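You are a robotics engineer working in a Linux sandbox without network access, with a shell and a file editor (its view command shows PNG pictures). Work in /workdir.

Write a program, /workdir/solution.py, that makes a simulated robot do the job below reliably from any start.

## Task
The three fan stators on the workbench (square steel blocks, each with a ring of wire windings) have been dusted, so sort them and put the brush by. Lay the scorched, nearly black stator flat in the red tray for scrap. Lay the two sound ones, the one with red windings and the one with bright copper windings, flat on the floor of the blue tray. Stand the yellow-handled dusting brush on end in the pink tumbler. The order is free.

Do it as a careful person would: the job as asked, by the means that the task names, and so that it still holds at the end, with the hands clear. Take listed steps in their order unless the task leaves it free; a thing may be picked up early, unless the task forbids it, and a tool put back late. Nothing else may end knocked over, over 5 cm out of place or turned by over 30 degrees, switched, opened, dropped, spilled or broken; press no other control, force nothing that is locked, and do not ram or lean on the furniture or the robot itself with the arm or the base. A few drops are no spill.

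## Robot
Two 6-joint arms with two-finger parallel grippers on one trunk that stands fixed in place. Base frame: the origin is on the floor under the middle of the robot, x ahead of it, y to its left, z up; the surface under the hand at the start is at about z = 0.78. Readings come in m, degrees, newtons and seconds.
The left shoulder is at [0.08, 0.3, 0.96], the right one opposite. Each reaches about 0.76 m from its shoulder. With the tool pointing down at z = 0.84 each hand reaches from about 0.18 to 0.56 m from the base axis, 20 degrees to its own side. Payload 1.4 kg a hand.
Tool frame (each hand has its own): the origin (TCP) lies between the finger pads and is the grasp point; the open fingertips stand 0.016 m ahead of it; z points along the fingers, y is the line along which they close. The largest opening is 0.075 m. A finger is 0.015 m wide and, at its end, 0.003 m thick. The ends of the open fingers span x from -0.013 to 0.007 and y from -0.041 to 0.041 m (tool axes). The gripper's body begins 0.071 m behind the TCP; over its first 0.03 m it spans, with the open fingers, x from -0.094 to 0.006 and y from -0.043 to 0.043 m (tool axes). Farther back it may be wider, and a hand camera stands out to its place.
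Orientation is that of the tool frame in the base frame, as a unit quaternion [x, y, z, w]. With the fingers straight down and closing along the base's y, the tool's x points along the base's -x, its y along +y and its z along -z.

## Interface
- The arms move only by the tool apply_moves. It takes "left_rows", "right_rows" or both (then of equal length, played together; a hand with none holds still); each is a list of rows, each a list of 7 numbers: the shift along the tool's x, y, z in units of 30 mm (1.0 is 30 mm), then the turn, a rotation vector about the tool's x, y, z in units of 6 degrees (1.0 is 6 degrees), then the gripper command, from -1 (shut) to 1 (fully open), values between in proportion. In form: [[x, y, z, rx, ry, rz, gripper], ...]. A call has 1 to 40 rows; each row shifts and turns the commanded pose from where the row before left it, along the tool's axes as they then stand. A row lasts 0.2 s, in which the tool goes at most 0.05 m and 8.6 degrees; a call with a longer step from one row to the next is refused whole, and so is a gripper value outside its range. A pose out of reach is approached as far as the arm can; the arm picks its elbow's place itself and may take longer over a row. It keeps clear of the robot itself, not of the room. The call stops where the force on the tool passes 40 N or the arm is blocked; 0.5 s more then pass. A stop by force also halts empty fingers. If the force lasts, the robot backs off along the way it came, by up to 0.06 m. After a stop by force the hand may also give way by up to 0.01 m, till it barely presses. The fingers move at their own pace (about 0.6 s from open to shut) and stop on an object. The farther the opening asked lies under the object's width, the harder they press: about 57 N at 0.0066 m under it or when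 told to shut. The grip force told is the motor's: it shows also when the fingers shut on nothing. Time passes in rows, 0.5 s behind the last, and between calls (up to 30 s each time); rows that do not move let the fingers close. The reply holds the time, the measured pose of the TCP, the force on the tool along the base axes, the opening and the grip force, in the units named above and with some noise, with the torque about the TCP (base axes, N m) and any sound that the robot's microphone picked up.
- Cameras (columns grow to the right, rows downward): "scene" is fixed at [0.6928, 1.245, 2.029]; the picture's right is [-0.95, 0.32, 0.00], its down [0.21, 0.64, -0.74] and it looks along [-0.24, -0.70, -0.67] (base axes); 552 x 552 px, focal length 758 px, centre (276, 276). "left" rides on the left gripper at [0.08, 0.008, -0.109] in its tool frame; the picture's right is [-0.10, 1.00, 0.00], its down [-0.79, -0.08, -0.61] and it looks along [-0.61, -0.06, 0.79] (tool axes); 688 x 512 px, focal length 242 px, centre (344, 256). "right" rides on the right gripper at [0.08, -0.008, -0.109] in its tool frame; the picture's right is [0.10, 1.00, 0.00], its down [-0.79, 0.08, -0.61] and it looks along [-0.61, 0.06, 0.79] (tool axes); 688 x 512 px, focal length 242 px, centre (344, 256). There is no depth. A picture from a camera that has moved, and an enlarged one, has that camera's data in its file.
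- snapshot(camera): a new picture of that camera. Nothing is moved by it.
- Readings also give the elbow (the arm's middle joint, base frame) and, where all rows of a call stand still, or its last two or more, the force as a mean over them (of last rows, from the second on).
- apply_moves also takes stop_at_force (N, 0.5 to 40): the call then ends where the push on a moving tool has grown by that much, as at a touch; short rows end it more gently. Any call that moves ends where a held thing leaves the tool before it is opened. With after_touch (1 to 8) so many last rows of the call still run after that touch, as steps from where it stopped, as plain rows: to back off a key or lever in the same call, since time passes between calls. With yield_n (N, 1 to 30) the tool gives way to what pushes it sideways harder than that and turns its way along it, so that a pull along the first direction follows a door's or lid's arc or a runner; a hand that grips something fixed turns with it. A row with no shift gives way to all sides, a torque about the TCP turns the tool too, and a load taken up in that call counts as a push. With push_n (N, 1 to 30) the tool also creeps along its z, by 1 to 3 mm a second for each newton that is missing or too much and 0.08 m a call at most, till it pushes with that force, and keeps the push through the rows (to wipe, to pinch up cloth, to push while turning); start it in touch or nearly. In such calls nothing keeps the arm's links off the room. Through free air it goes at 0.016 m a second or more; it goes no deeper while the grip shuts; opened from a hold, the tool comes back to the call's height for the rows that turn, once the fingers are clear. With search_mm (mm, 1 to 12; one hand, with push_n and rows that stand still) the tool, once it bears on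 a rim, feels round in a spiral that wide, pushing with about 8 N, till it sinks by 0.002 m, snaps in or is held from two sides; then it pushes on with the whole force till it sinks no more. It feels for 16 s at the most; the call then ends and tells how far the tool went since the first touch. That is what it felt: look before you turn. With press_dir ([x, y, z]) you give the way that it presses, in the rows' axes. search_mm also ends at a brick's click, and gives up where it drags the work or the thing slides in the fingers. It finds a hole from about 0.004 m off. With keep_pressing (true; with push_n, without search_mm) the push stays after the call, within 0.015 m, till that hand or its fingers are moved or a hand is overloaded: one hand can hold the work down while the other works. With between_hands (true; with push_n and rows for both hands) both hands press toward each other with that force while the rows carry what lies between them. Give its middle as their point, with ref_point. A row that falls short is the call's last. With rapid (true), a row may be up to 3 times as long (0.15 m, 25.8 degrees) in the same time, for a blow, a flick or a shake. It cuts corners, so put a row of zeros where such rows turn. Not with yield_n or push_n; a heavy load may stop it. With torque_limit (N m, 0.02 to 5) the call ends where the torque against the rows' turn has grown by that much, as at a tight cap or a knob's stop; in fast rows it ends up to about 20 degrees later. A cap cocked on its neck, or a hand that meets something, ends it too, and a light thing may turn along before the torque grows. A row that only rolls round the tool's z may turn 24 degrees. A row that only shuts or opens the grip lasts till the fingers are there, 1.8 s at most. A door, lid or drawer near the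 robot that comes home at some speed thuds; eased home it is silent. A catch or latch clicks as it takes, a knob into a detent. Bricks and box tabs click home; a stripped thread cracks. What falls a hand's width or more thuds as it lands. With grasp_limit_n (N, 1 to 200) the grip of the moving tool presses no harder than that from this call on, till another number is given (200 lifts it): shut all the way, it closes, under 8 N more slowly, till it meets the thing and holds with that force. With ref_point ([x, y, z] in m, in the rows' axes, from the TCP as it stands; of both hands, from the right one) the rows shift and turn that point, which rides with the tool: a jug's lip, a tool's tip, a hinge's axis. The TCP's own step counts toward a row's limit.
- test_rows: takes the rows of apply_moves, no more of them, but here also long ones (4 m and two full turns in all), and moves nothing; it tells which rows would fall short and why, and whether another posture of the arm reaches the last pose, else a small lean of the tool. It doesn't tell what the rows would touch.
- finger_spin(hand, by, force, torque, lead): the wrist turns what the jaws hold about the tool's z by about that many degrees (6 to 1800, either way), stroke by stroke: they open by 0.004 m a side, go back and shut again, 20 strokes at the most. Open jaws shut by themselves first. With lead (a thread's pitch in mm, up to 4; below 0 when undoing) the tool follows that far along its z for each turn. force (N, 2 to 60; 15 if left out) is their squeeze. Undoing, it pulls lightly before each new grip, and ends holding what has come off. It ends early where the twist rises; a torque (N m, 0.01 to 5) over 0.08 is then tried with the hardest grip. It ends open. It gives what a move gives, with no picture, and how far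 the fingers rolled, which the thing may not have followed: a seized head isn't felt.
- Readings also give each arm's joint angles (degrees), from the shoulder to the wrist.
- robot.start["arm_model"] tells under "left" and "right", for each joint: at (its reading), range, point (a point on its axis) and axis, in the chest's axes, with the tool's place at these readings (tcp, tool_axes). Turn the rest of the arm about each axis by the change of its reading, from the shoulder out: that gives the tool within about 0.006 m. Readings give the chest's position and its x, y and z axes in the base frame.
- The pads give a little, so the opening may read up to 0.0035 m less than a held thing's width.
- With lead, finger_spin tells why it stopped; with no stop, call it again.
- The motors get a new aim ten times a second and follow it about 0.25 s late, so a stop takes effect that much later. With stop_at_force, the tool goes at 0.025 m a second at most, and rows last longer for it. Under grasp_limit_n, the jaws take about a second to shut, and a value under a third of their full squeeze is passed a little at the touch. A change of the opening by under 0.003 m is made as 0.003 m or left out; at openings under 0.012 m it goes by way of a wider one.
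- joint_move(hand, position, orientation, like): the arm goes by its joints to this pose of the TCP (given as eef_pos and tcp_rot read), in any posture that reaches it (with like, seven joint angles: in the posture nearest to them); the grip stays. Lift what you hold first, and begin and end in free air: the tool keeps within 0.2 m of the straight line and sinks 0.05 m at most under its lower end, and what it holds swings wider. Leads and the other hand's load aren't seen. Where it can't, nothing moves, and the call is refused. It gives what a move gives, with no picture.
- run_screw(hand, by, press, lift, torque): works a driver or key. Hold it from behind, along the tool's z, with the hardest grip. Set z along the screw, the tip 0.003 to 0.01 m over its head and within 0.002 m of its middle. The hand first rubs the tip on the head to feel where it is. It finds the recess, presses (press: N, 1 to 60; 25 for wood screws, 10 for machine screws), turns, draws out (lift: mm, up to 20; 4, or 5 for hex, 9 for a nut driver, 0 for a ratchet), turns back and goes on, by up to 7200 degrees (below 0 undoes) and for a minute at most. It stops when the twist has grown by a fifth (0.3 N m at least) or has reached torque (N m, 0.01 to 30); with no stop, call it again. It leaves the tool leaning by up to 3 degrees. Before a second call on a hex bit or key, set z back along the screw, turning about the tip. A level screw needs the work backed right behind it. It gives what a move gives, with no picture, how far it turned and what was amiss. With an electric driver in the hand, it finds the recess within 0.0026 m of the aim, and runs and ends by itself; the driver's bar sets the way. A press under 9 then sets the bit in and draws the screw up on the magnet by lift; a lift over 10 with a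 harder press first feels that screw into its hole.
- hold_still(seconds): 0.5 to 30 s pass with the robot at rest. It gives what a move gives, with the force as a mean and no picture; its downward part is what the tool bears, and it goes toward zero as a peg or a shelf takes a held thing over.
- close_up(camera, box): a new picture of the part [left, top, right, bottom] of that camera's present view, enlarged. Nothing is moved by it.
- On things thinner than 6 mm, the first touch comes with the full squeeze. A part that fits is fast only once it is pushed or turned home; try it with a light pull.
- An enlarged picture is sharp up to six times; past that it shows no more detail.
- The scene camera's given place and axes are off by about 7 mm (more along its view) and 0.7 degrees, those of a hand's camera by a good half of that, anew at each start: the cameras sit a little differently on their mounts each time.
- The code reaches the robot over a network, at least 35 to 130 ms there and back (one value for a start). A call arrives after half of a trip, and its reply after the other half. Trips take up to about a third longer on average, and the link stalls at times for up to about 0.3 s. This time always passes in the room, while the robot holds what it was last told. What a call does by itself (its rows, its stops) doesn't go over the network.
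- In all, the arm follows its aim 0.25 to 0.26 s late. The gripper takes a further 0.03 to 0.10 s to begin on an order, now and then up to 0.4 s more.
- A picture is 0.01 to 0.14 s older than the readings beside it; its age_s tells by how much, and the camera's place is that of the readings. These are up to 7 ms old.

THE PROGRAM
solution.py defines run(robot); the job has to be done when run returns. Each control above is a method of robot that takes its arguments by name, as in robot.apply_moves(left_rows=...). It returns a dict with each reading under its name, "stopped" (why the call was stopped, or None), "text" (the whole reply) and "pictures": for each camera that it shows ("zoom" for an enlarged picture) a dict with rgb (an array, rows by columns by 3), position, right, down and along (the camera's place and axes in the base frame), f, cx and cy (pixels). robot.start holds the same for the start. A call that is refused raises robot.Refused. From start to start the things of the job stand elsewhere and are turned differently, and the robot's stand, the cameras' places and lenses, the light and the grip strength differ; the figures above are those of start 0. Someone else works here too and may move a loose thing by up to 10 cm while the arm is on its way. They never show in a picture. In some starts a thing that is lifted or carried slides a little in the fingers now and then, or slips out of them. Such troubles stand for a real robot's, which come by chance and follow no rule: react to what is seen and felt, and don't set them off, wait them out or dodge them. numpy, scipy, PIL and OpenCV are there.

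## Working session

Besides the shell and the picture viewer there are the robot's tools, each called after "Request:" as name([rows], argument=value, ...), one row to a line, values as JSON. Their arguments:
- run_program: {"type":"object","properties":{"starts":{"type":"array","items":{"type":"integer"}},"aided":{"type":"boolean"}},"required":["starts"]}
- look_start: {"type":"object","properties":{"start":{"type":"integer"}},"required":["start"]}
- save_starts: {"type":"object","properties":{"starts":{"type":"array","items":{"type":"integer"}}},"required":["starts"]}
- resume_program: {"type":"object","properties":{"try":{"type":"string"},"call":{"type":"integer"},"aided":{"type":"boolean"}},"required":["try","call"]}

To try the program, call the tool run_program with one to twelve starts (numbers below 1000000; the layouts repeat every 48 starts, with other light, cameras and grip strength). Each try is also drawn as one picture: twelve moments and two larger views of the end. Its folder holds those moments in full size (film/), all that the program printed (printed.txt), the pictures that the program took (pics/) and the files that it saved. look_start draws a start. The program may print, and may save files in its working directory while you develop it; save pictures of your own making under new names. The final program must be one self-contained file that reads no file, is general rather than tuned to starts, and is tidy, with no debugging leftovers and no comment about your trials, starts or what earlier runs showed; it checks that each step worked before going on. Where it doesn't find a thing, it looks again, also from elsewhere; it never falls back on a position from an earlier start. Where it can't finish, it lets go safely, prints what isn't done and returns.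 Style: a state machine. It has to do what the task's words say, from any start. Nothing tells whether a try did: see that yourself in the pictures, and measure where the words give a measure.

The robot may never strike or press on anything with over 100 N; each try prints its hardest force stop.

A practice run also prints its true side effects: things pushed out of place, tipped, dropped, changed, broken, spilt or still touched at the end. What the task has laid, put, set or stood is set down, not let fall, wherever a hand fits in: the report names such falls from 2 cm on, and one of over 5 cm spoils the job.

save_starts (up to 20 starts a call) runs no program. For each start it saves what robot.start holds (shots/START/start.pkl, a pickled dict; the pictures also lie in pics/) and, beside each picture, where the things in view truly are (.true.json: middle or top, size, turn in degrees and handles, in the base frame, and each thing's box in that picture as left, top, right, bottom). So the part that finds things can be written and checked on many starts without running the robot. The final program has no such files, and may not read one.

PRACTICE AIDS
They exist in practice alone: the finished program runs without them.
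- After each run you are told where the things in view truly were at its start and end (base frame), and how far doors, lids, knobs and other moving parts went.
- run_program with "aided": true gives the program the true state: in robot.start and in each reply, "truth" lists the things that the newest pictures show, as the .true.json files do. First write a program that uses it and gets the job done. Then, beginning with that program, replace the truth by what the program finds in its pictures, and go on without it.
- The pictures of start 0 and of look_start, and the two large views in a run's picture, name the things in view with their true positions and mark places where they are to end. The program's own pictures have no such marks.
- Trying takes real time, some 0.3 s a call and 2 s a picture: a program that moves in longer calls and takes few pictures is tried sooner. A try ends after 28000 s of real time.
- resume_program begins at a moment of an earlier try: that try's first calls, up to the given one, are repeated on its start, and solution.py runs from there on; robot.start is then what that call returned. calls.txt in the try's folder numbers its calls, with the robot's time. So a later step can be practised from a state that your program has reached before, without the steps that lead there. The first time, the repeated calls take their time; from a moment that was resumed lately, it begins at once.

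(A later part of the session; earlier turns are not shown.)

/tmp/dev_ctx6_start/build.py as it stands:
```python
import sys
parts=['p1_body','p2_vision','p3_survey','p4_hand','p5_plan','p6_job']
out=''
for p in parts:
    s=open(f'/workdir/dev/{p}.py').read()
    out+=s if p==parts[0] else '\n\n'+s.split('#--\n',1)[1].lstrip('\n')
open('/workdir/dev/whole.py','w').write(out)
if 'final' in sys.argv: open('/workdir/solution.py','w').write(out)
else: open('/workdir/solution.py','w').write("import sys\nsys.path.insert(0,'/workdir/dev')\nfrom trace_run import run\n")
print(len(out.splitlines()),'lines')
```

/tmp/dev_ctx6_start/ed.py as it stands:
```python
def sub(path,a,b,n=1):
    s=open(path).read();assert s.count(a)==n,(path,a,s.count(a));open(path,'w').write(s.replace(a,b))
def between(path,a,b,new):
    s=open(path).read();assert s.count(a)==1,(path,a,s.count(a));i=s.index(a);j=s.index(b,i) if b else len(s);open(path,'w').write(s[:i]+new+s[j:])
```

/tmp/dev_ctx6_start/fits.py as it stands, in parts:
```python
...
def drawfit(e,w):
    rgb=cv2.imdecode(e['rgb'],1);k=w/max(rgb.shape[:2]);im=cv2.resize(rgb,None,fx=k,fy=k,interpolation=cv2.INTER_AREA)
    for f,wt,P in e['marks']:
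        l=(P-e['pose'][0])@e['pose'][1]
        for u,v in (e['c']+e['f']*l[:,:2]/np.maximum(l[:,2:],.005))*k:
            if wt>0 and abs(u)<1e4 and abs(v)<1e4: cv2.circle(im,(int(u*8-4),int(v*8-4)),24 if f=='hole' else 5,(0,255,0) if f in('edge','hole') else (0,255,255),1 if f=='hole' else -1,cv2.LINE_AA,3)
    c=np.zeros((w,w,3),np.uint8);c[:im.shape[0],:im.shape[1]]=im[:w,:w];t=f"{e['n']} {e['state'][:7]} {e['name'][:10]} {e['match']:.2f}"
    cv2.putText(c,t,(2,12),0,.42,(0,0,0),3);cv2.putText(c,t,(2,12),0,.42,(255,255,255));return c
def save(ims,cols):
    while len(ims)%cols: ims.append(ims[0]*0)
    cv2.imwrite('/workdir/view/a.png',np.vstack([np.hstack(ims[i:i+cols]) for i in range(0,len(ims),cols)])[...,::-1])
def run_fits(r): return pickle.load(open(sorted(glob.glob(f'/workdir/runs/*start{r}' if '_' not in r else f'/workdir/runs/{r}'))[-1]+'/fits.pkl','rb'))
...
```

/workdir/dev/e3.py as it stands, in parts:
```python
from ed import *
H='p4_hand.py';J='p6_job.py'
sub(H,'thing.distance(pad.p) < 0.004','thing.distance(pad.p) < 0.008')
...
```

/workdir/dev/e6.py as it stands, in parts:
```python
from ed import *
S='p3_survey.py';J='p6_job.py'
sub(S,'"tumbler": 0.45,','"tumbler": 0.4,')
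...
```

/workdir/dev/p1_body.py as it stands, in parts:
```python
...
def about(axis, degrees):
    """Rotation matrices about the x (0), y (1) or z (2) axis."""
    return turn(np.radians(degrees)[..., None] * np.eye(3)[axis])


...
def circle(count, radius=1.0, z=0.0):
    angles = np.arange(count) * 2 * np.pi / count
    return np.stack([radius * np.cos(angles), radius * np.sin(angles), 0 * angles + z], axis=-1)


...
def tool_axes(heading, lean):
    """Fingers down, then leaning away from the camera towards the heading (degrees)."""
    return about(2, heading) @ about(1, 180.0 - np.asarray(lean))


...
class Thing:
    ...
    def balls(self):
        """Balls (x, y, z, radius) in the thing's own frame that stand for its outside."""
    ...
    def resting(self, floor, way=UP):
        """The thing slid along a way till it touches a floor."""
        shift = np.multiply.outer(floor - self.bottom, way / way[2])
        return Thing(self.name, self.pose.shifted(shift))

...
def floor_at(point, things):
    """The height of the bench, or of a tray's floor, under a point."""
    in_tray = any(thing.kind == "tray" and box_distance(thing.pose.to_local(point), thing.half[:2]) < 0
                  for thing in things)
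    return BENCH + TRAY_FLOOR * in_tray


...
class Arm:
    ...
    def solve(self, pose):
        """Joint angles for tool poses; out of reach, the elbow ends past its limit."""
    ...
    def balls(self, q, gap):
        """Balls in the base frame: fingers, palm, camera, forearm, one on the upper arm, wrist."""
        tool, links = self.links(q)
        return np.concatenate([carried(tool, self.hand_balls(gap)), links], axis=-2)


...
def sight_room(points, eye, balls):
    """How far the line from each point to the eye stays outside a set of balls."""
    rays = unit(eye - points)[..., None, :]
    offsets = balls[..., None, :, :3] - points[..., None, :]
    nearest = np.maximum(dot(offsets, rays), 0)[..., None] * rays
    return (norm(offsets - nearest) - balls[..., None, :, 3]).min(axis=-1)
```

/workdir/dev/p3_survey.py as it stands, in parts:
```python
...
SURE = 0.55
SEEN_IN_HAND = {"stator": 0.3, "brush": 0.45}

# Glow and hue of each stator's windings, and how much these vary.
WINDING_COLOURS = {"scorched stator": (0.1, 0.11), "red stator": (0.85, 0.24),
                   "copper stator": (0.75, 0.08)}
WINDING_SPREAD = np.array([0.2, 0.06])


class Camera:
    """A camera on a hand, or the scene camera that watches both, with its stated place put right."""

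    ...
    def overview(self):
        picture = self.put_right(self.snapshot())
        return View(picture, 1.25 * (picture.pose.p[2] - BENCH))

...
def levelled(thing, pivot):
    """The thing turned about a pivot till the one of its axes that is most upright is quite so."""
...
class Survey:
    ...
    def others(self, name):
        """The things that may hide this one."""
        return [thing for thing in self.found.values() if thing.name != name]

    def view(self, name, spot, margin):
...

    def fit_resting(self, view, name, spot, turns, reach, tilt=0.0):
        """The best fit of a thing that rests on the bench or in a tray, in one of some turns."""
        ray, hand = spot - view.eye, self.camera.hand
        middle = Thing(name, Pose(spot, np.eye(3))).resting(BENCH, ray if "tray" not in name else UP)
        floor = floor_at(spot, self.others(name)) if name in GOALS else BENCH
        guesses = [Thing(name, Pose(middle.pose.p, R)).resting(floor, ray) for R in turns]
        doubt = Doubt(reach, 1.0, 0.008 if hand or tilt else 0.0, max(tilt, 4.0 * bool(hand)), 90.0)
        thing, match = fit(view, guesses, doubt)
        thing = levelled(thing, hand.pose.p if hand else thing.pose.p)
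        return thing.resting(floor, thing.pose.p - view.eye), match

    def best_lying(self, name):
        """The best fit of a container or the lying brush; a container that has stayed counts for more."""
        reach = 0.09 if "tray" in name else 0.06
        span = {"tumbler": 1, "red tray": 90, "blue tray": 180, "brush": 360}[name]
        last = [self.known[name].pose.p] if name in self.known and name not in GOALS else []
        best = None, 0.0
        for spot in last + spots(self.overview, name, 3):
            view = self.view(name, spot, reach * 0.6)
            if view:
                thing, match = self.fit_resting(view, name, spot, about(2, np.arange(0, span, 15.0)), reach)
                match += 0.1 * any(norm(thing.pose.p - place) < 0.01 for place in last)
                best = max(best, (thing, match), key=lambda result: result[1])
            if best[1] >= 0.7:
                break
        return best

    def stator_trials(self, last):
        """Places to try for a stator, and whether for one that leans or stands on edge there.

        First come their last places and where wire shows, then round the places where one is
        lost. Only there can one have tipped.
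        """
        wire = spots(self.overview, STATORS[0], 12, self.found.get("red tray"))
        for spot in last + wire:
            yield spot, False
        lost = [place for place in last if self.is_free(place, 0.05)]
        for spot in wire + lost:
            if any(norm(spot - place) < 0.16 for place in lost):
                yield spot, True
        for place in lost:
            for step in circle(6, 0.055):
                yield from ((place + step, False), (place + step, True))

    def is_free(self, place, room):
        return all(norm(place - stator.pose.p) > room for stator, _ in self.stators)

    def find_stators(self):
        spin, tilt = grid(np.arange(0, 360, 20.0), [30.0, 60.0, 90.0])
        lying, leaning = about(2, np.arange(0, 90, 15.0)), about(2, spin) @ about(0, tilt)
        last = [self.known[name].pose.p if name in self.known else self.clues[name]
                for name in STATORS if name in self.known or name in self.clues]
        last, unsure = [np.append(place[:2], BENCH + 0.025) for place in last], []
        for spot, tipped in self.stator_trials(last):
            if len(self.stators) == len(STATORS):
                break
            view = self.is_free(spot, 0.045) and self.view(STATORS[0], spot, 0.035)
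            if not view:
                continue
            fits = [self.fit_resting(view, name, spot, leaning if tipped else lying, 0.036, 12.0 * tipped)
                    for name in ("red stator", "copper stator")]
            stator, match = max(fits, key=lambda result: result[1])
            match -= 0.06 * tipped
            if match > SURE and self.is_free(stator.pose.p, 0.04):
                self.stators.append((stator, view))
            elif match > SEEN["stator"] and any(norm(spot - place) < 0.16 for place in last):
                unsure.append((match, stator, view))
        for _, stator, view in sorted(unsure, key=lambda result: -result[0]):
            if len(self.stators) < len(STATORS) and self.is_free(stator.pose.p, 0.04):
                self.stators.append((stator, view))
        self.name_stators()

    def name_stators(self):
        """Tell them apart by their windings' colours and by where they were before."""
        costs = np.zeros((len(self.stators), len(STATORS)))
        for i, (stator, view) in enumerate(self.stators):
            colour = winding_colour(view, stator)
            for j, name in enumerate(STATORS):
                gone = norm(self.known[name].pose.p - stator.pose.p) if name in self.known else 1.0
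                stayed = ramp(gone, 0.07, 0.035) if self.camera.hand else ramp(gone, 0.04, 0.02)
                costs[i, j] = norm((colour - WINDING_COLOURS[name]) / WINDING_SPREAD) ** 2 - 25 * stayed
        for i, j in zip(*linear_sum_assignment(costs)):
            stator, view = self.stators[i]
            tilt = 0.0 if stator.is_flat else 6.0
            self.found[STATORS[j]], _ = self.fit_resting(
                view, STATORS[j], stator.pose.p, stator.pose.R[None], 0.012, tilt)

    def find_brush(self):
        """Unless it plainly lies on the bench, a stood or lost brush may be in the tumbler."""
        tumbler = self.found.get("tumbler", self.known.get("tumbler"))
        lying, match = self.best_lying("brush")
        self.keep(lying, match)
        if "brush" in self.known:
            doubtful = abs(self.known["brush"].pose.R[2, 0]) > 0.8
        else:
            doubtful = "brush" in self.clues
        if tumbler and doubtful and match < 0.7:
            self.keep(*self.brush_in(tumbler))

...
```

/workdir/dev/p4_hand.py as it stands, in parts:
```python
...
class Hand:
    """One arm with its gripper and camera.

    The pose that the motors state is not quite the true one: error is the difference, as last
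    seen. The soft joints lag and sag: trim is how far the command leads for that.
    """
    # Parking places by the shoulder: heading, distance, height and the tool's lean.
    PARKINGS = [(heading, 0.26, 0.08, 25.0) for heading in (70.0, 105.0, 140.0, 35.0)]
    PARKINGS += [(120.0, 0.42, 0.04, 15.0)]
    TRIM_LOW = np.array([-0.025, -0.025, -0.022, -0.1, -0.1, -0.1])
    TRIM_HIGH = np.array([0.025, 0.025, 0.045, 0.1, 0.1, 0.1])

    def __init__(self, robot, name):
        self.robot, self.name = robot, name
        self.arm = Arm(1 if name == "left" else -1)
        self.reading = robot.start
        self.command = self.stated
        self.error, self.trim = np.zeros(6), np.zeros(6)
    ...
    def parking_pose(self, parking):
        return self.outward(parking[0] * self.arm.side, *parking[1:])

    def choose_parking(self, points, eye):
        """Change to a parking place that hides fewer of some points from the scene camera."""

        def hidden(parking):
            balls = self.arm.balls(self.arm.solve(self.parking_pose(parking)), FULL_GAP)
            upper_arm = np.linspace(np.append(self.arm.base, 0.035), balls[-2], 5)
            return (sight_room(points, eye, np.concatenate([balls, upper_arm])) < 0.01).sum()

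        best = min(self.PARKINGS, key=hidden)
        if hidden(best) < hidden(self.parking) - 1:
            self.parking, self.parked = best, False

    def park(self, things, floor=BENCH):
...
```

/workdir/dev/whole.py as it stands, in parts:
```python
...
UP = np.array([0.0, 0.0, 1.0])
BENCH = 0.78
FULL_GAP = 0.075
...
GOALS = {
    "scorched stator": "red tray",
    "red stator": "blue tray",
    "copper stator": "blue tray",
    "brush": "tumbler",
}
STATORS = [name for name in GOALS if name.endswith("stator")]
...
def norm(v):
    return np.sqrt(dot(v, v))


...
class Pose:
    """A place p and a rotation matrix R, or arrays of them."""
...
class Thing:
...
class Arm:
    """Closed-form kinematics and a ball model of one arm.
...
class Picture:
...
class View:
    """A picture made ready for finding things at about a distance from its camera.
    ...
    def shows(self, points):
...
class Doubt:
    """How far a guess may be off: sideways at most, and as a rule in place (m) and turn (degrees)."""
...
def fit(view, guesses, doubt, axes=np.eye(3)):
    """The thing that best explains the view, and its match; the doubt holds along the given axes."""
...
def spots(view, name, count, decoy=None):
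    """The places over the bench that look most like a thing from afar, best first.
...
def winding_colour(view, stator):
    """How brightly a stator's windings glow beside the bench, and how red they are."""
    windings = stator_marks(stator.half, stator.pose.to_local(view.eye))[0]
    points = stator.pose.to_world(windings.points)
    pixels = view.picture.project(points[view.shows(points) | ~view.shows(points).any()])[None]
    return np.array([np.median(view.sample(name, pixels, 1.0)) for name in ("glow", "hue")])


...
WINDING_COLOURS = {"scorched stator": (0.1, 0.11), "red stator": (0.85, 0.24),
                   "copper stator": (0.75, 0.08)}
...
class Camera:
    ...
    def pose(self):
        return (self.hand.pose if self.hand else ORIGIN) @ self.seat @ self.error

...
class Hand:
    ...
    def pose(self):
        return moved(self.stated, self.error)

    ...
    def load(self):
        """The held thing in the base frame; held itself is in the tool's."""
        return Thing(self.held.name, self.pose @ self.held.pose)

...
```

View /workdir/view/a.png

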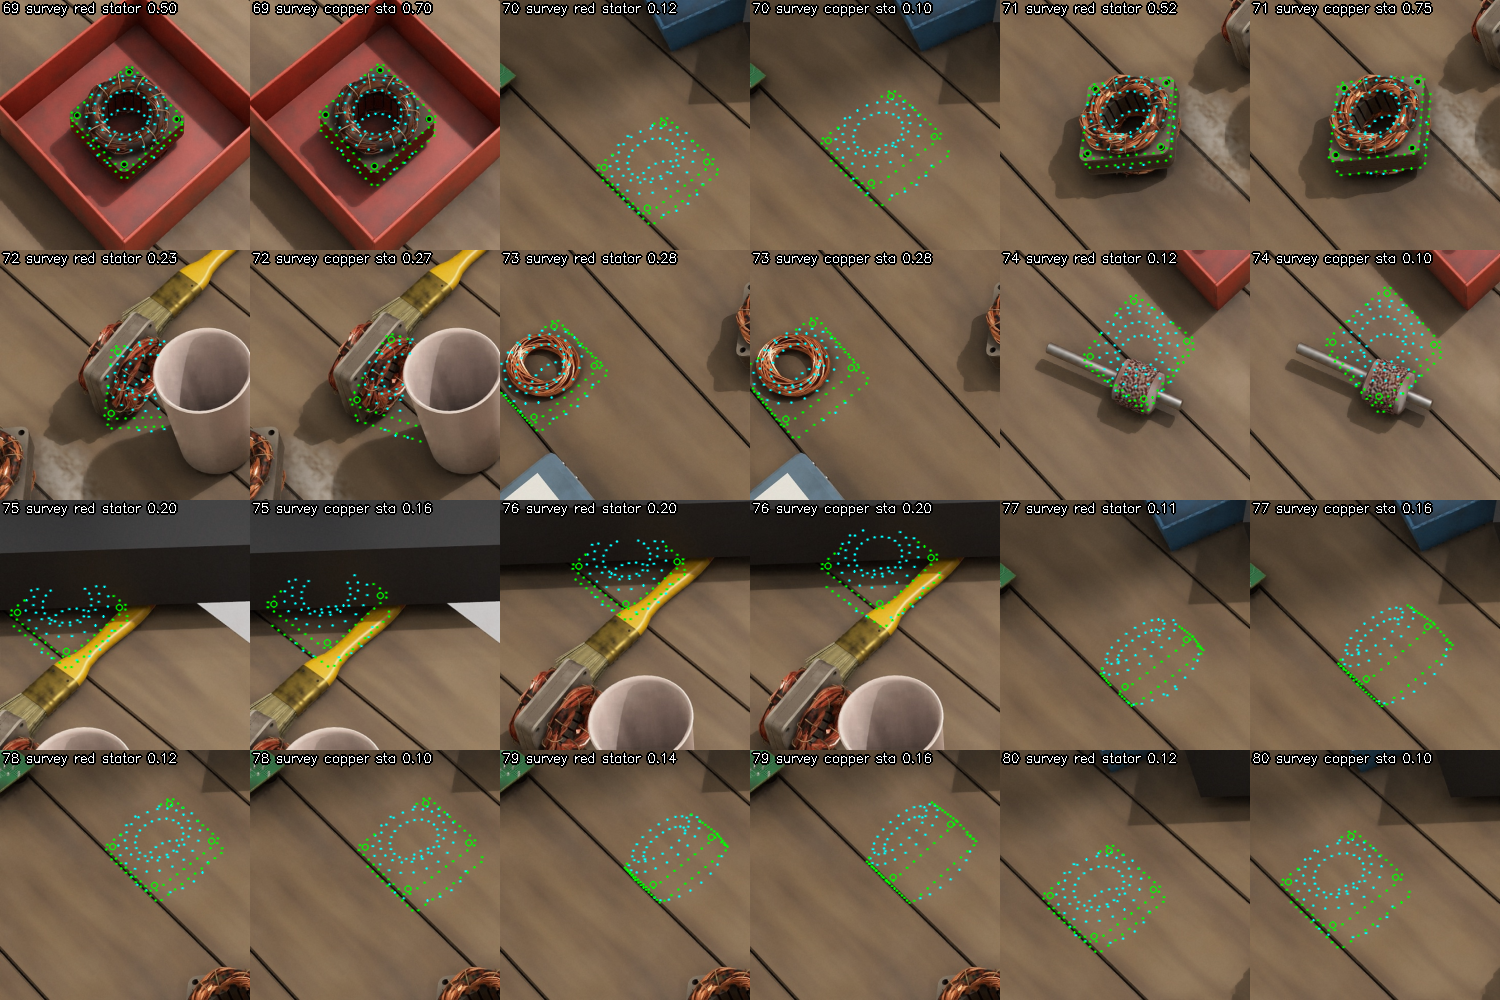

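```bash
cd /workdir/dev; sed -n '/^ 48/,/^ 92/p' /workdir/runs/037_start346/trace.txt | head -40; grep -n "^ *6[0-9]\b" /workdir/runs/037_start346/calls.txt | cut -c1-260 | head; cat ed.py; ls t5[0-5].py; head -50 t55.py
```

```text
 48  49.8   found scene tumtu[1,-1] redtr[1,-1] blutr[2,-3] scost[1,-1] redst[1,-2] copst[2,-1] brubr[2,-3]
 48  49.8 SEARCH
 48  49.8 CHOOSE
 48  49.8   move red stator right cost 1.5 lean 0 grip [0,0,4]  to blue tray
 48  49.8 APPROACH
 51  59.4   fit red stator 0.69 d [1,-6,1]
 51  59.4   sight red stator True err [-3,4,-1][1,-2,-6]
 52  60.7   settle True [-1,0,-3][0,1,1] trim [0,0,0][0,0,0]
 53  60.7   fit red stator 0.66 d [-1,1,0]
 53  60.7   sight red stator True err [-1,4,0][1,-1,-6]
 56  63.1 GRASP
 59  67.3   gap 0.0599
 59  67.3 LIFT
 60  69.5   settle True [6,-3,-8][-1,-1,0] trim [-3,0,15][0,0,0]
 60  69.5 CARRY
 61  69.5   fit red stator 0.58 d [0,0,0]
 61  69.5   fit red stator 0.59 d [1,0,1]
 61  69.5   fit red stator 0.59 d [-1,-3,-2]
 61  69.5   fit red stator 0.60 d [-1,-3,-1]
 61  69.5   load True [0,0,0][0,0,0] gap 0.0599 tr [0,-2,0]
 62  73.0   STOP stopped in row 12 (right hand): the held thing left the tool; the commanded pose is now the measured
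 62  73.0 RECOVER
 63  74.7 SURVEY
 90  78.7   found scene tumtu[1,-1] redtr[1,-1] blutr[2,-3] scost[2,-1] copst[2,-1] brubr[2,-3]
 90  78.7 SEARCH
110  92.6   found right copst[-9,16]
113 108.2   cal left 1.16
118 108.2   found left tumtu[-3,16] redtr[-1,9] scost[-2,3]
125 118.0   found right tumtu[-3,-4] redtr[-5,4] scost[-10,6] copst[6,2]
133 126.3   found left tumtu[222,658]
155 132.9   found right blutr[5,-22]
158 145.8   found left 
159 147.4 CHOOSE
159 147.4   move copper stator right cost 2.0 lean 0 grip [0,0,4]  to blue tray
159 147.4 APPROACH
162 151.8   fit copper stator 0.66 d [0,-7,-4]
162 151.8   sight copper stator True err [4,6,4][0,2,-6]
164 153.9   settle True [2,0,2][0,0,0] trim [-1,1,-4][0,0,0]
165 153.9   fit copper stator 0.71 d [0,0,0]
165 153.9   sight copper stator True err [3,5,4][1,1,-6]
60:60 69.5 s apply_moves
61:61 69.5 s close_up
62:62 73.0 s apply_moves
63:63 74.7 s apply_moves
64:64 78.7 s apply_moves
65:65 78.7 s snapshot
66:66 79.0 s close_up
67:67 79.2 s close_up
68:68 79.5 s close_up
69:69 80.0 s close_up
def sub(path,a,b,n=1):
    s=open(path).read();assert s.count(a)==n,(path,a,s.count(a));open(path,'w').write(s.replace(a,b))
def between(path,a,b,new):
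    s=open(path).read();assert s.count(a)==1,(path,a,s.count(a));i=s.index(a);j=s.index(b,i) if b else len(s);open(path,'w').write(s[:i]+new+s[j:])
t50.py
t51.py
t52.py
t53.py
t54.py
t55.py
from vt import *
import whole as W
arm=W.Arm(-1)
def pose(heading,out,z,lean):
    heading*=arm.side
    return W.Pose(arm.base+about(2,heading)@[out,0,z],W.tool_axes(heading,lean))
x,y=grid(np.arange(0.3,0.66,0.07),np.arange(-0.4,0.41,0.1));pts=np.stack([x,y,0*x+0.8],-1)
eyes=[np.array([-0.12,-0.53,1.53])]
for az in(-105,-120,-135,-150,-165):
    for el,d in((42,1.0),(50,1.1),(60,1.05)):
        eyes.append([0.45,0,0.78]+d*np.array([np.cos(np.radians(el))*np.cos(np.radians(az)),np.cos(np.radians(el))*np.sin(np.radians(az)),np.sin(np.radians(el))]))
for P in [(70,.26,.08,25),(105,.45,.04,15),(120,.45,.04,15),(120,.43,.04,15),(120,.41,.04,15),(120,.43,.0,15),(130,.43,.02,15),(130,.45,.04,20),(120,.40,.0,10)]:
    q=arm.solve(pose(*P));b=arm.balls(q,0.075)
    print(P,np.degrees(q[1:4]).round(),round((b[:,1]-b[:,3]).min(),2),round((b[:,0]-b[:,3]).min(),2),[int((W.sight_room(pts,e,b)<0.015).sum()) for e in eyes])
print(len(pts))
```

```bash
cd /workdir/dev; sed -i "s#sorted(glob.glob('/workdir/runs/03\[3457\]\*'))#[f[:-9] for f in sorted(glob.glob('/workdir/runs/03[3457]*/fits.pkl'))]#" t56.py; time python3 t56.py
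```

```text
34
[('346', np.float64(0.69), np.float64(0.74)), ('346', np.float64(0.68), np.float64(0.74)), ('346', np.float64(0.66), np.float64(0.71)), ('346', np.float64(0.64), np.float64(0.75)), ('346', np.float64(0.57), np.float64(0.75)), ('346', np.float64(0.5), np.float64(0.27)), ('346', np.float64(0.44), np.float64(0.67)), ('346', np.float64(0.41), np.float64(0.14)), ('264', np.float64(0.41), np.float64(0.23)), ('298', np.float64(0.37), np.float64(0.17)), ('346', np.float64(0.34), np.float64(0.2)), ('256', np.float64(0.33), np.float64(0.24)), ('346', np.float64(0.3), np.float64(0.2)), ('346', np.float64(0.28), np.float64(0.28)), ('274', np.float64(0.27), np.float64(0.22)), ('274', np.float64(0.27), np.float64(0.24)), ('211', np.float64(0.27), np.float64(0.19)), ('267', np.float64(0.27), np.float64(0.25)), ('201', np.float64(0.26), np.float64(0.2)), ('256', np.float64(0.26), np.float64(0.21)), ('211', np.float64(0.25), np.float64(0.22)), ('272', np.float64(0.25), np.float64(0.21)), ('278', np.float64(0.25), np.float64(0.2)), ('265', np.float64(0.24), np.float64(0.23))]
flat [np.float64(0.22), np.float64(0.23), np.float64(0.23), np.float64(0.23), np.float64(0.24), np.float64(0.24), np.float64(0.25), np.float64(0.27), np.float64(0.28), np.float64(0.67), np.float64(0.71), np.float64(0.74), np.float64(0.74), np.float64(0.75), np.float64(0.75)]
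real	0m14.731s
user	0m18.852s
sys	0m0.318s
```

View /workdir/view/a.png

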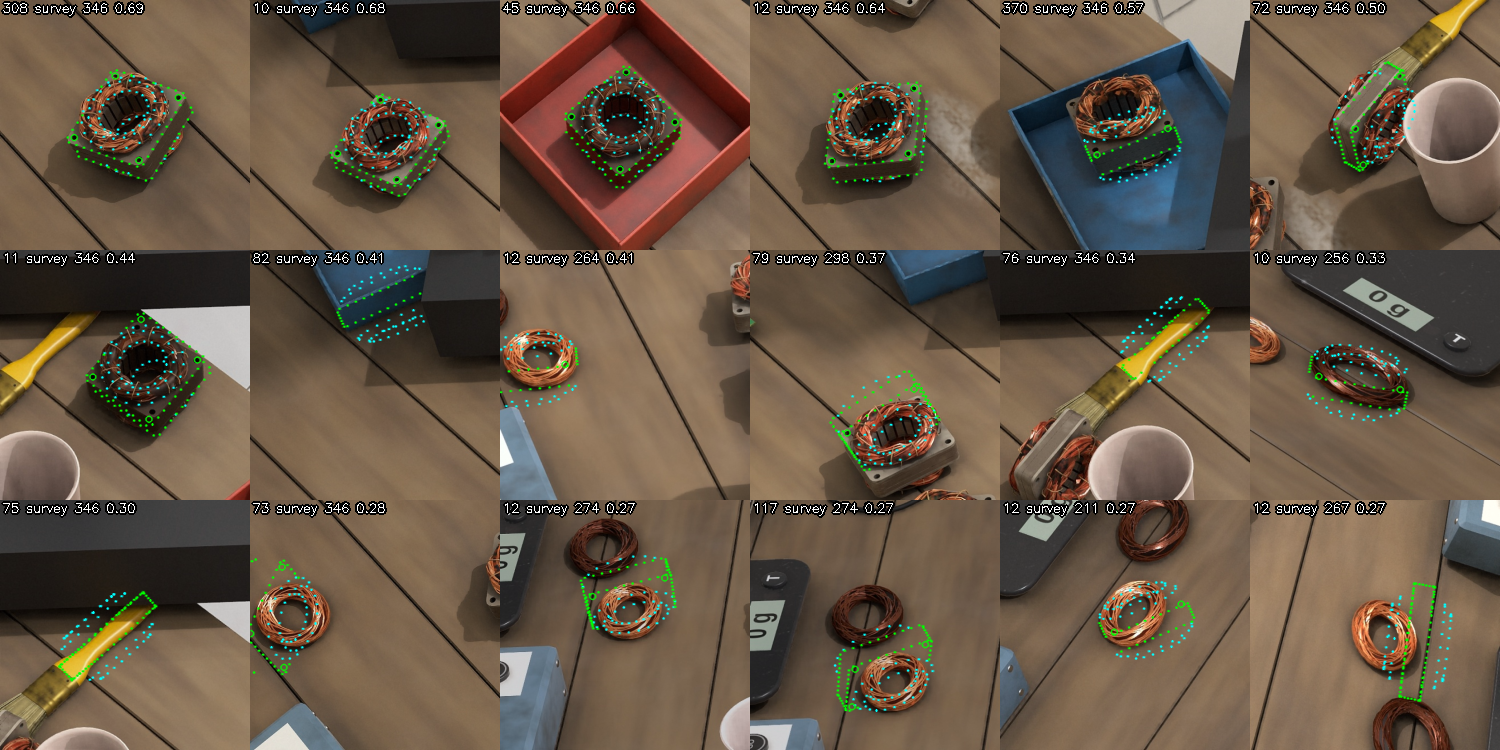

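```bash
cd /workdir/dev; python3 - <<'E'
from fits import *
F=[e for e in run_fits('274') if 'stator' in e['name'] and (66<=e['n']<=72 or 108<=e['n']<=116 or 131<e['n']<=138)]
print(len(F));save([drawfit(e,250) for e in F[-24:]],6)
E
```

```text
27
```

View /workdir/view/a.png

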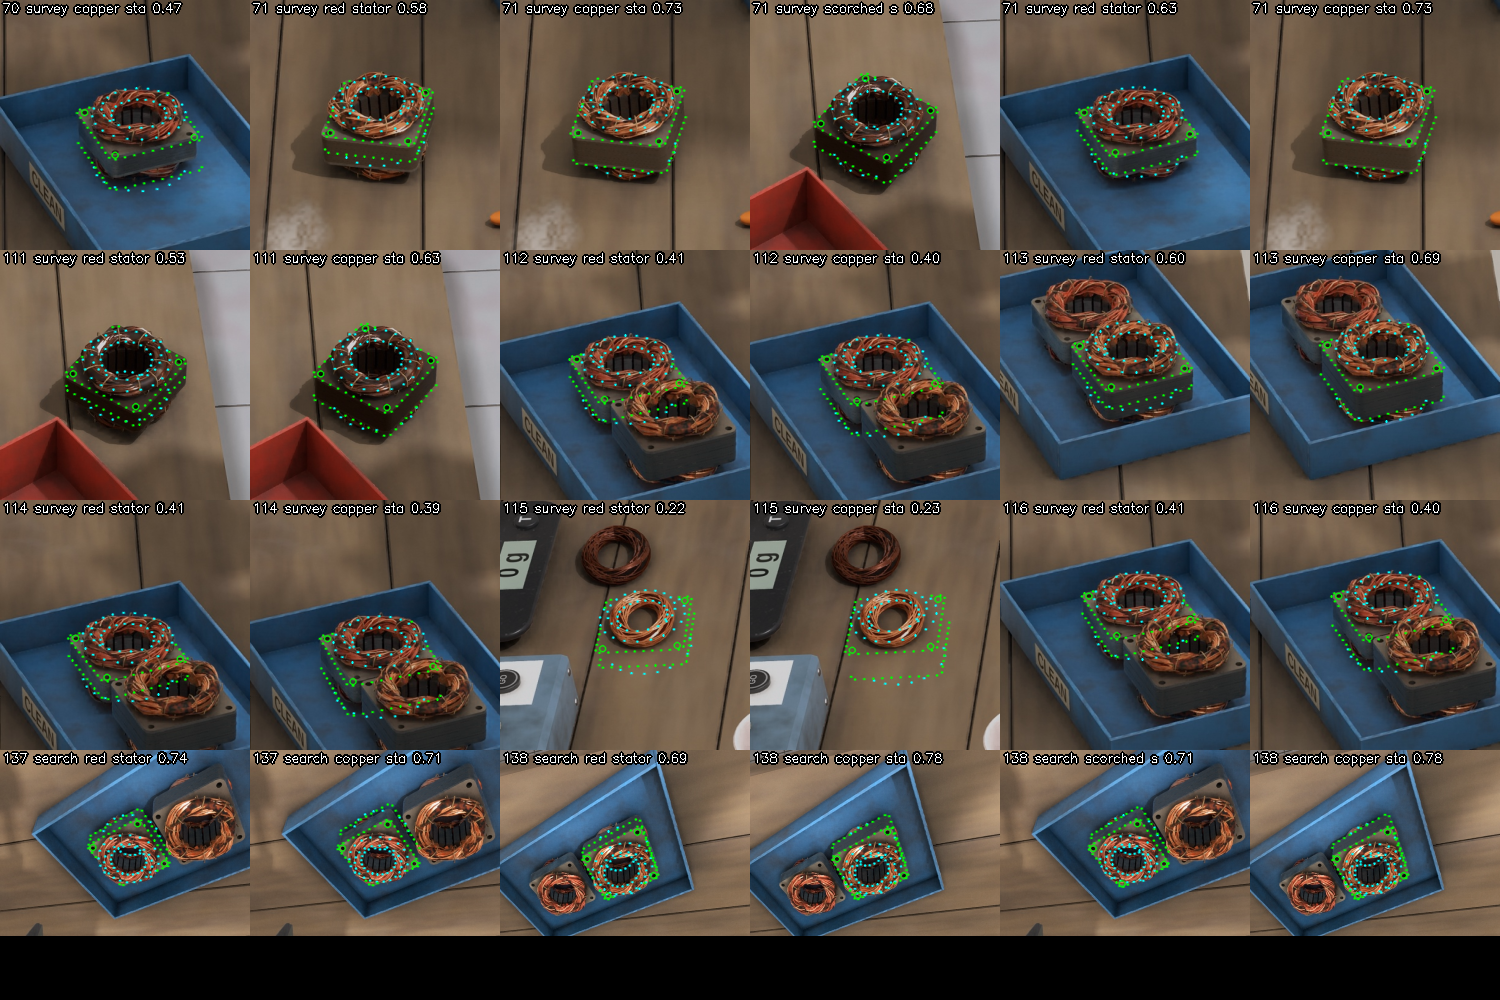

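```bash
cd /workdir/dev; cat > t57.py <<'E'
import glob,pickle,numpy as np,cv2
import whole as W
from collections import defaultdict
D=defaultdict(list)
for f in sorted(glob.glob('/workdir/runs/03[3457]*/fits.pkl')):
    F=pickle.load(open(f,'rb'));last=None
    for e in F:
        if 'stator' not in e['name'] or e['match']<0.5 or e['state'] not in('approach','release','search'): continue
        if e['state']=='search' and len(e['guess'])>1: continue
        pic=W.Picture(cv2.imdecode(e['rgb'],1).astype(np.float32),W.Pose(*e['pose']),e['f'],e['c'])
        v=W.View(pic,W.norm(e['p']-pic.pose.p));c=W.winding_colour(v,W.Thing(e['name'],W.Pose(e['p'],e['R'])))
        best=min(W.STATORS,key=lambda n:W.norm((c-W.WINDING_COLOURS[n])/W.WINDING_SPREAD))
        if e['state']=='search': print(f[-12:-9],e['n'],e['name'],c.round(2),np.round(e['p']-e['truth']['centre'],2))
        else: D[e['state'],e['name']].append((*c,best==e['name']))
for k,v in sorted(D.items()):
    v=np.array(v);print(k,len(v),np.percentile(v[:,0],[0,10,50,90,100]).round(2),np.percentile(v[:,1],[0,10,50,90,100]).round(2),v[:,2].mean().round(2))
E
python3 t57.py
```

```text
262 269 copper stator [ 0.27 -0.05] [0.04 0.14 0.  ]
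265 48 scorched stator [0.04 0.12] [ 0.01 -0.   -0.  ]
265 48 copper stator [0.94 0.09] [ 0.01 -0.   -0.  ]
265 48 red stator [-0.15  0.05] [ 0.01 -0.01 -0.  ]
265 280 scorched stator [0.42 0.14] [0.   0.01 0.  ]
265 47 scorched stator [0.03 0.12] [ 0.01 -0.   -0.  ]
265 47 copper stator [0.95 0.09] [ 0.01 -0.    0.  ]
265 47 red stator [-0.12  0.06] [ 0. -0.  0.]
265 272 scorched stator [0.37 0.18] [ 0.    0.   -0.01]
265 272 red stator [0.89 0.26] [0.02 0.   0.01]
265 328 scorched stator [0.37 0.15] [0.   0.01 0.  ]
274 138 scorched stator [0.67 0.26] [ 0.06 -0.55 -0.02]
274 138 copper stator [0.73 0.09] [ 0.    0.01 -0.  ]
274 150 scorched stator [0.7  0.25] [ 0.04 -0.55 -0.02]
274 150 copper stator [0.63 0.1 ] [-0.01  0.01 -0.01]
274 157 scorched stator [0.06 0.12] [ 0.01 -0.01  0.01]
274 165 scorched stator [0.81 0.2 ] [ 0.09 -0.57 -0.01]
274 235 scorched stator [0.61 0.27] [-0.01 -0.7  -0.02]
274 235 copper stator [0.68 0.1 ] [ 0.01  0.01 -0.  ]
274 248 copper stator [0.64 0.09] [-0.01  0.01 -0.01]
274 255 scorched stator [-0.03  0.18] [ 0.01 -0.01  0.  ]
274 263 copper stator [0.84 0.19] [ 0.05 -0.08 -0.  ]
346 108 copper stator [0.9  0.07] [-0.02 -0.   -0.01]
346 118 scorched stator [0.5  0.13] [-0.01 -0.   -0.  ]
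346 125 scorched stator [0.13 0.13] [-0.01 -0.01 -0.01]
346 125 copper stator [0.82 0.09] [ 0.02 -0.01  0.  ]
346 230 copper stator [0.88 0.08] [-0.01 -0.01 -0.01]
346 239 scorched stator [0.49 0.13] [-0.01 -0.   -0.  ]
346 249 scorched stator [0.14 0.14] [-0.01 -0.01 -0.01]
('approach', 'copper stator') 94 [0.46 0.67 0.83 1.01 1.1 ] [0.07 0.08 0.09 0.1  0.11] 1.0
('approach', 'red stator') 79 [0.62 0.76 0.95 1.07 1.23] [0.18 0.22 0.25 0.27 0.3 ] 1.0
('approach', 'scorched stator') 76 [-0.11 -0.02  0.08  0.22  0.4 ] [0.06 0.09 0.11 0.12 0.15] 1.0
('release', 'copper stator') 36 [0.52 0.71 0.85 1.02 1.15] [0.09 0.09 0.1  0.11 0.14] 1.0
('release', 'red stator') 33 [0.44 0.55 0.86 1.04 1.19] [0.23 0.25 0.28 0.3  0.31] 1.0
('release', 'scorched stator') 35 [-0.07  0.04  0.3   0.47  0.75] [0.12 0.13 0.16 0.18 0.19] 0.83
```

View /workdir/runs/037_start265/film.png

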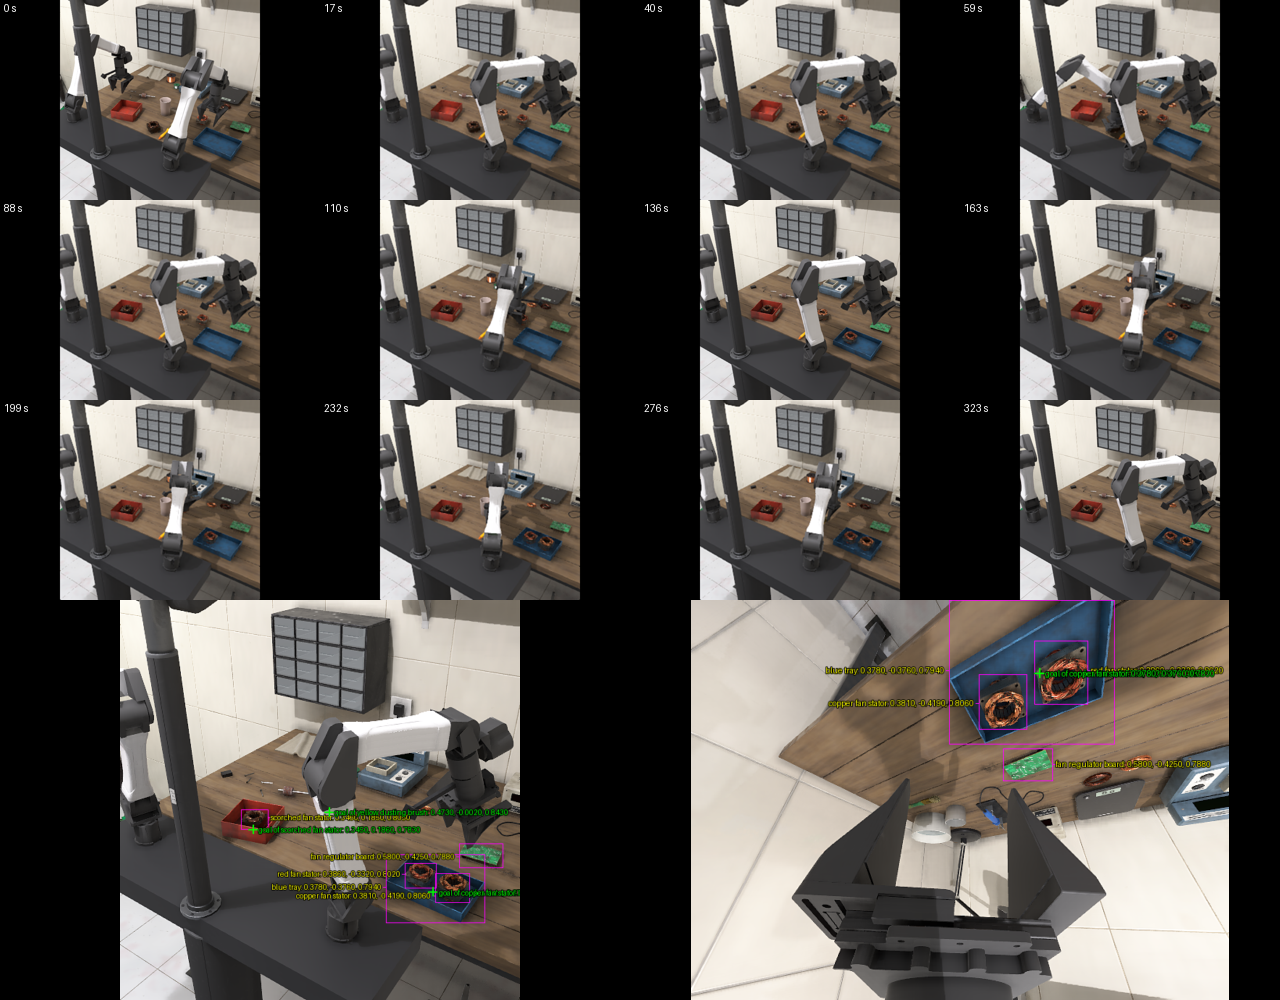

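```bash
cd /workdir/dev; cat > t58.py <<'E'
import json,numpy as np,whole as W
eye=np.array(json.load(open('/workdir/runs/037_start265/pics/000_scene.json'))['position']);print(eye)
arm=W.Arm(-1)
for P in W.Hand.PARKINGS+[(90,.42,.04,15),(105,.42,.04,15),(70,.42,.04,15)]:
    h=P[0]*-1;pose=W.Pose(arm.base+W.about(2,h)@[P[1],0,P[2]],W.tool_axes(h,P[3]));q=arm.solve(pose)
    b=arm.balls(q,0.075);up=np.linspace(np.append(arm.base,0.035),b[-2],5)
    print(P,np.degrees(q).round(),(W.sight_room(W.WORK_AREA,eye,np.concatenate([b,up]))<0.01).sum(),(W.sight_room(W.WORK_AREA,eye,b)<0.01).sum(),len(W.WORK_AREA),b[-2].round(2), (b[:,1]-b[:,3]).min().round(2))
E
python3 t58.py; head -30 /workdir/runs/037_start265/trace.txt; cat /workdir/runs/037_start265/calls.txt | head -30
```

```text
[-0.6018 -0.6948  1.6193]
(70.0, 0.26, 0.08, 25.0) [-70. -15. 104.  65.   0.  -0.] 19 14 54 [ 0.05 -0.28  1.14  0.05] -0.62
(105.0, 0.26, 0.08, 25.0) [-105.  -15.  104.   65.    0.   -0.] 25 20 54 [ 0.07 -0.27  1.14  0.05] -0.62
(140.0, 0.26, 0.08, 25.0) [-140.  -15.  104.   65.   -0.    0.] 19 17 54 [ 0.08 -0.28  1.14  0.05] -0.55
(35.0, 0.26, 0.08, 25.0) [-35. -15. 104.  65.   0.  -0.] 19 15 54 [ 0.04 -0.28  1.14  0.05] -0.53
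(120.0, 0.42, 0.04, 15.0) [-120.   31.   60.   74.    0.   -0.] 20 19 54 [ 0.   -0.4   1.12  0.05] -0.76
(90, 0.42, 0.04, 15) [-90.  31.  60.  74.  -0.   0.] 13 10 54 [ 0.06 -0.41  1.12  0.05] -0.82
(105, 0.42, 0.04, 15) [-105.   31.   60.   74.    0.   -0.] 15 14 54 [ 0.03 -0.41  1.12  0.05] -0.8
(70, 0.42, 0.04, 15) [-70.  31.  60.  74.   0.  -0.] 10 6 54 [ 0.1  -0.41  1.12  0.05] -0.79
  0   0.0 START
  4  10.2 SURVEY
  5  10.2   cal scene 0.69
 16  10.2   found scene redtr[0,3] blutr[-3,1] copst[-2,2] redst[-2,-1] scost[-1,2]
 27  16.5   found scene redtr[0,3] blutr[-2,1] scost[-1,2] redst[0,2] copst[-1,2]
 27  16.5 SEARCH
 29  24.9   cal left 1.03
 48  24.9   found left tumtu[-2,-2] redtr[55,33] blutr[-6,44] scost[-3,-2] copst[0,0] redst[14,-12] brubr[12,-9]
 49  40.0 CHOOSE
 49  40.0   move scorched stator left cost 0.5 lean 0 grip [0,0,4]  to red tray
 49  40.0 APPROACH
 52  49.1   fit scorched stator 0.70 d [0,-12,4]
 52  49.1   sight scorched stator True err [-1,12,-4][0,0,2]
 56  52.1   fit scorched stator 0.65 d [-2,0,0]
 56  52.1   sight scorched stator True err [1,12,-4][0,0,2]
 60  55.6 GRASP
 63  59.5   settle True [1,-1,3][0,0,0] trim [1,1,-3][0,0,0]
 64  61.0   gap 0.0619
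 64  61.0 LIFT
 66  64.2 CARRY
 67  64.2   fit scorched stator 0.60 d [-1,0,2]
 67  64.2   fit scorched stator 0.63 d [0,1,3]
 67  64.2   fit scorched stator 0.62 d [1,3,0]
 67  64.2   fit scorched stator 0.63 d [1,3,1]
 67  64.2   load True [0,0,0][0,0,0] gap 0.0619 tr [1,3,-1]
 68  67.8 AIM
 70  68.6   fit scorched stator 0.62 d [0,0,2]
 70  68.6   fit scorched stator 0.65 d [-1,1,3]
 70  68.6   fit scorched stator 0.64 d [-1,4,1]
 70  68.6   fit scorched stator 0.65 d [-1,4,1]
1 1.5 s apply_moves
2 5.0 s apply_moves
3 6.4 s apply_moves
4 10.2 s apply_moves
5 10.3 s snapshot
6 10.5 s snapshot
7 10.8 s close_up
8 11.0 s close_up
9 11.2 s close_up
10 11.6 s close_up
11 11.9 s close_up
12 12.4 s close_up
13 12.7 s close_up
14 13.1 s close_up
15 13.4 s close_up
16 13.9 s close_up
17 16.5 s apply_moves
18 16.6 s snapshot
19 17.0 s close_up
20 17.1 s close_up
21 17.3 s close_up
22 17.5 s close_up
23 17.9 s close_up
24 18.3 s close_up
25 18.7 s close_up
26 19.1 s close_up
27 19.5 s close_up
28 24.9 s apply_moves
29 25.0 s snapshot
30 25.3 s snapshot
```

```bash
cd /workdir/dev; python3 - <<'E'
from ed import *
sub('p4_hand.py','''    PARKINGS += [(120.0, 0.42, 0.04, 15.0)]
''','''    PARKINGS += [(heading, 0.42, 0.04, 15.0) for heading in (70.0, 120.0)]
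''')
sub('p4_hand.py','''        """Change to a parking place that hides fewer of some points from the scene camera."""

        def hidden(parking):
            balls = self.arm.balls(self.arm.solve(self.parking_pose(parking)), FULL_GAP)
            upper_arm = np.linspace(np.append(self.arm.base, 0.035), balls[-2], 5)
            return (sight_room(points, eye, np.concatenate([balls, upper_arm])) < 0.01).sum()

        best = min(self.PARKINGS, key=hidden)
        if hidden(best) < hidden(self.parking) - 1:
''','''        """Change to a parking place that hides fewer of some points from the scene camera."""

        def cost(parking):
            balls = self.arm.balls(self.arm.solve(self.parking_pose(parking)), FULL_GAP)
            upper_arm = np.linspace(np.append(self.arm.base, 0.035), balls[-2], 5)
            hidden = sight_room(points, eye, np.concatenate([balls, upper_arm])) < 0.01
            return hidden.sum() + 20 * parking[1]

        best = min(self.PARKINGS, key=cost)
        if cost(best) < cost(self.parking) - 1.5:
''')
sub('p3_survey.py','''        return [thing for thing in self.found.values() if thing.name != name]
''','''        things = [*self.found.values(), *(stator for stator, _ in self.stators)]
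        return [thing for thing in things if thing.name != name]
''')
between('p3_survey.py','    def fit_resting','    def best_lying','''    def floor(self, name, spot):
        return floor_at(spot, self.others(name)) if name in GOALS else BENCH

    def fit_resting(self, view, name, spot, turns, reach, tilt=0.0):
        """The best fit of a thing that rests on the bench or in a tray, in one of some turns."""
        ray, hand = spot - view.eye, self.camera.hand
        middle = Thing(name, Pose(spot, np.eye(3))).resting(BENCH, ray if "tray" not in name else UP)
        guesses = [Thing(name, Pose(middle.pose.p, R)).resting(self.floor(name, spot), ray) for R in turns]
        doubt = Doubt(reach, 1.0, 0.008 if hand or tilt else 0.0, max(tilt, 4.0 * bool(hand)), 90.0)
        return fit(view, guesses, doubt)

    def grounded(self, thing):
        """A fitted thing set level and on its floor; that takes out much of the camera's error."""
        hand = self.camera.hand
        thing = levelled(thing, hand.pose.p if hand else thing.pose.p)
        return thing.resting(self.floor(thing.name, thing.pose.p), thing.pose.p - self.overview.eye)

''')
sub('p3_survey.py','''                best = max(best, (thing, match), key''','''                best = max(best, (self.grounded(thing), match), key''')
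between('p3_survey.py','    def stator_trials','    def is_free','''    def stator_trials(self, last):
        """Places to try for a stator, and whether for one that leans or stands on edge there.

        First come their last places and where wire shows. Only one that is lost can have
        tipped; it is also sought round the place where it was lost.
        """
        wire = spots(self.overview, STATORS[0], 12, self.found.get("red tray"))
        for spot in last + wire:
            yield spot, False
        lost = [place for place in last if self.is_free(place, 0.05)]
        for spot in wire + lost:
            if any(norm(spot - place) < ROLLING_RANGE for place in lost):
                yield spot, True
        for place in lost:
            for step in circle(6, 0.055):
                yield from ((place + step, False), (place + step, True))

''')
sub('p3_survey.py','''any(norm(spot - place) < 0.16 for place in last):''','''any(norm(spot - place) < ROLLING_RANGE for place in last):''')
sub('p3_survey.py','''SEEN_IN_HAND = {"stator": 0.3, "brush": 0.45}
''','''SEEN_IN_HAND = {"stator": 0.3, "brush": 0.45}

ROLLING_RANGE = 0.35  # how far a stator may lie from where it was missed
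''')
between('p3_survey.py','    def name_stators','    def find_brush','''    def name_stators(self):
        """Tell them apart by their windings' colours and by where they were before."""
        costs = np.zeros((len(self.stators), len(STATORS)))
        for i, (stator, view) in enumerate(self.stators):
            colour = winding_colour(view, stator)
            for j, name in enumerate(STATORS):
                costs[i, j] = norm((colour - WINDING_COLOURS[name]) / WINDING_SPREAD) ** 2
                if name in self.known:
                    gone = norm(self.known[name].pose.p - self.grounded(stator).pose.p)
                    costs[i, j] += np.interp(gone, *STAYING["hand" if self.camera.hand else "scene"])
        for i, j in zip(*linear_sum_assignment(costs)):
            stator, view = self.stators[i]
            tilt = 0.0 if stator.is_flat else 6.0
            stator, _ = self.fit_resting(view, STATORS[j], stator.pose.p, stator.pose.R[None], 0.012, tilt)
            self.found[STATORS[j]] = self.grounded(stator)
        self.stators = []

''')
sub('p3_survey.py','''WINDING_SPREAD = np.array([0.2, 0.06])
''','''WINDING_SPREAD = np.array([0.2, 0.06])

# Distances from a stator's known place, and how much they speak against its name, for each camera.
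STAYING = {"scene": ([0.02, 0.04], [-25, 0]), "hand": ([0.035, 0.07, 0.15], [-25, 0, 15])}
''')
E
python3 build.py
cat > t59.py <<'E'
import json,glob,numpy as np,whole as W
from collections import Counter
C={}
class H(W.Hand):
    def __init__(s,side): s.arm=W.Arm(side);s.parking=s.PARKINGS[0]
for f in glob.glob('/workdir/shots/*/pics/*scene.json'):
    eye=np.array(json.load(open(f))['position']);n=int(f.split('/')[3])
    for side in(1,-1):
        h=H(side);h.choose_parking(W.WORK_AREA,eye)
        if h.parking!=h.PARKINGS[0]: C.setdefault((side,h.parking[:2]),set()).add(n%48)
print(C)
E
python3 t59.py
```

```text
1905 lines
{(-1, (120.0, 0.42)): {16}, (1, (105.0, 0.26)): {2}}
```

```bash
cd /workdir/dev; python3 - <<'E'
from ed import *
sub('p3_survey.py','''        self.stators = []

    def find_brush''','''
    def find_brush''')
import glob,pickle,numpy as np
from collections import defaultdict
D=defaultdict(list)
for f in glob.glob('/workdir/runs/03[3457]*/forces.pkl'):
    if '346' in f: continue
    for n,s,F,q in pickle.load(open(f,'rb')): D[s].append((F[2],np.linalg.norm(F)))
for s,v in D.items():
    v=np.array(v);print(s,len(v),np.percentile(v[:,0],[50,95,99,100]).round(),np.percentile(v[:,1],[99,100]).round())
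E
```

```text
start 137 [-1.  4.  4.  4.] [7. 7.]
approach 1039 [0. 2. 3. 4.] [14. 18.]
grasp 492 [ 2.  7.  9. 10.] [11. 13.]
lift 264 [-6. -2. -0.  0.] [16. 18.]
carry 152 [-4. -0.  1.  2.] [14. 15.]
aim 317 [-4. -1.  0.  1.] [12. 13.]
set_down 504 [-0.  7. 14. 35.] [14. 36.]
release 469 [-1.  1.  2.  4.] [ 8. 10.]
survey 203 [0. 4. 4. 5.] [7. 8.]
recover 47 [-2. -0.  1.  1.] [13. 16.]
aim_brush 100 [0. 2. 4. 4.] [10. 13.]
stand_brush 218 [2. 4. 5. 6.] [7. 8.]
give_up 2 [-1. -0. -0. -0.] [1. 1.]
search 36 [-0.  3.  4.  4.] [13. 15.]
drag 56 [2. 3. 3. 3.] [10. 10.]
```

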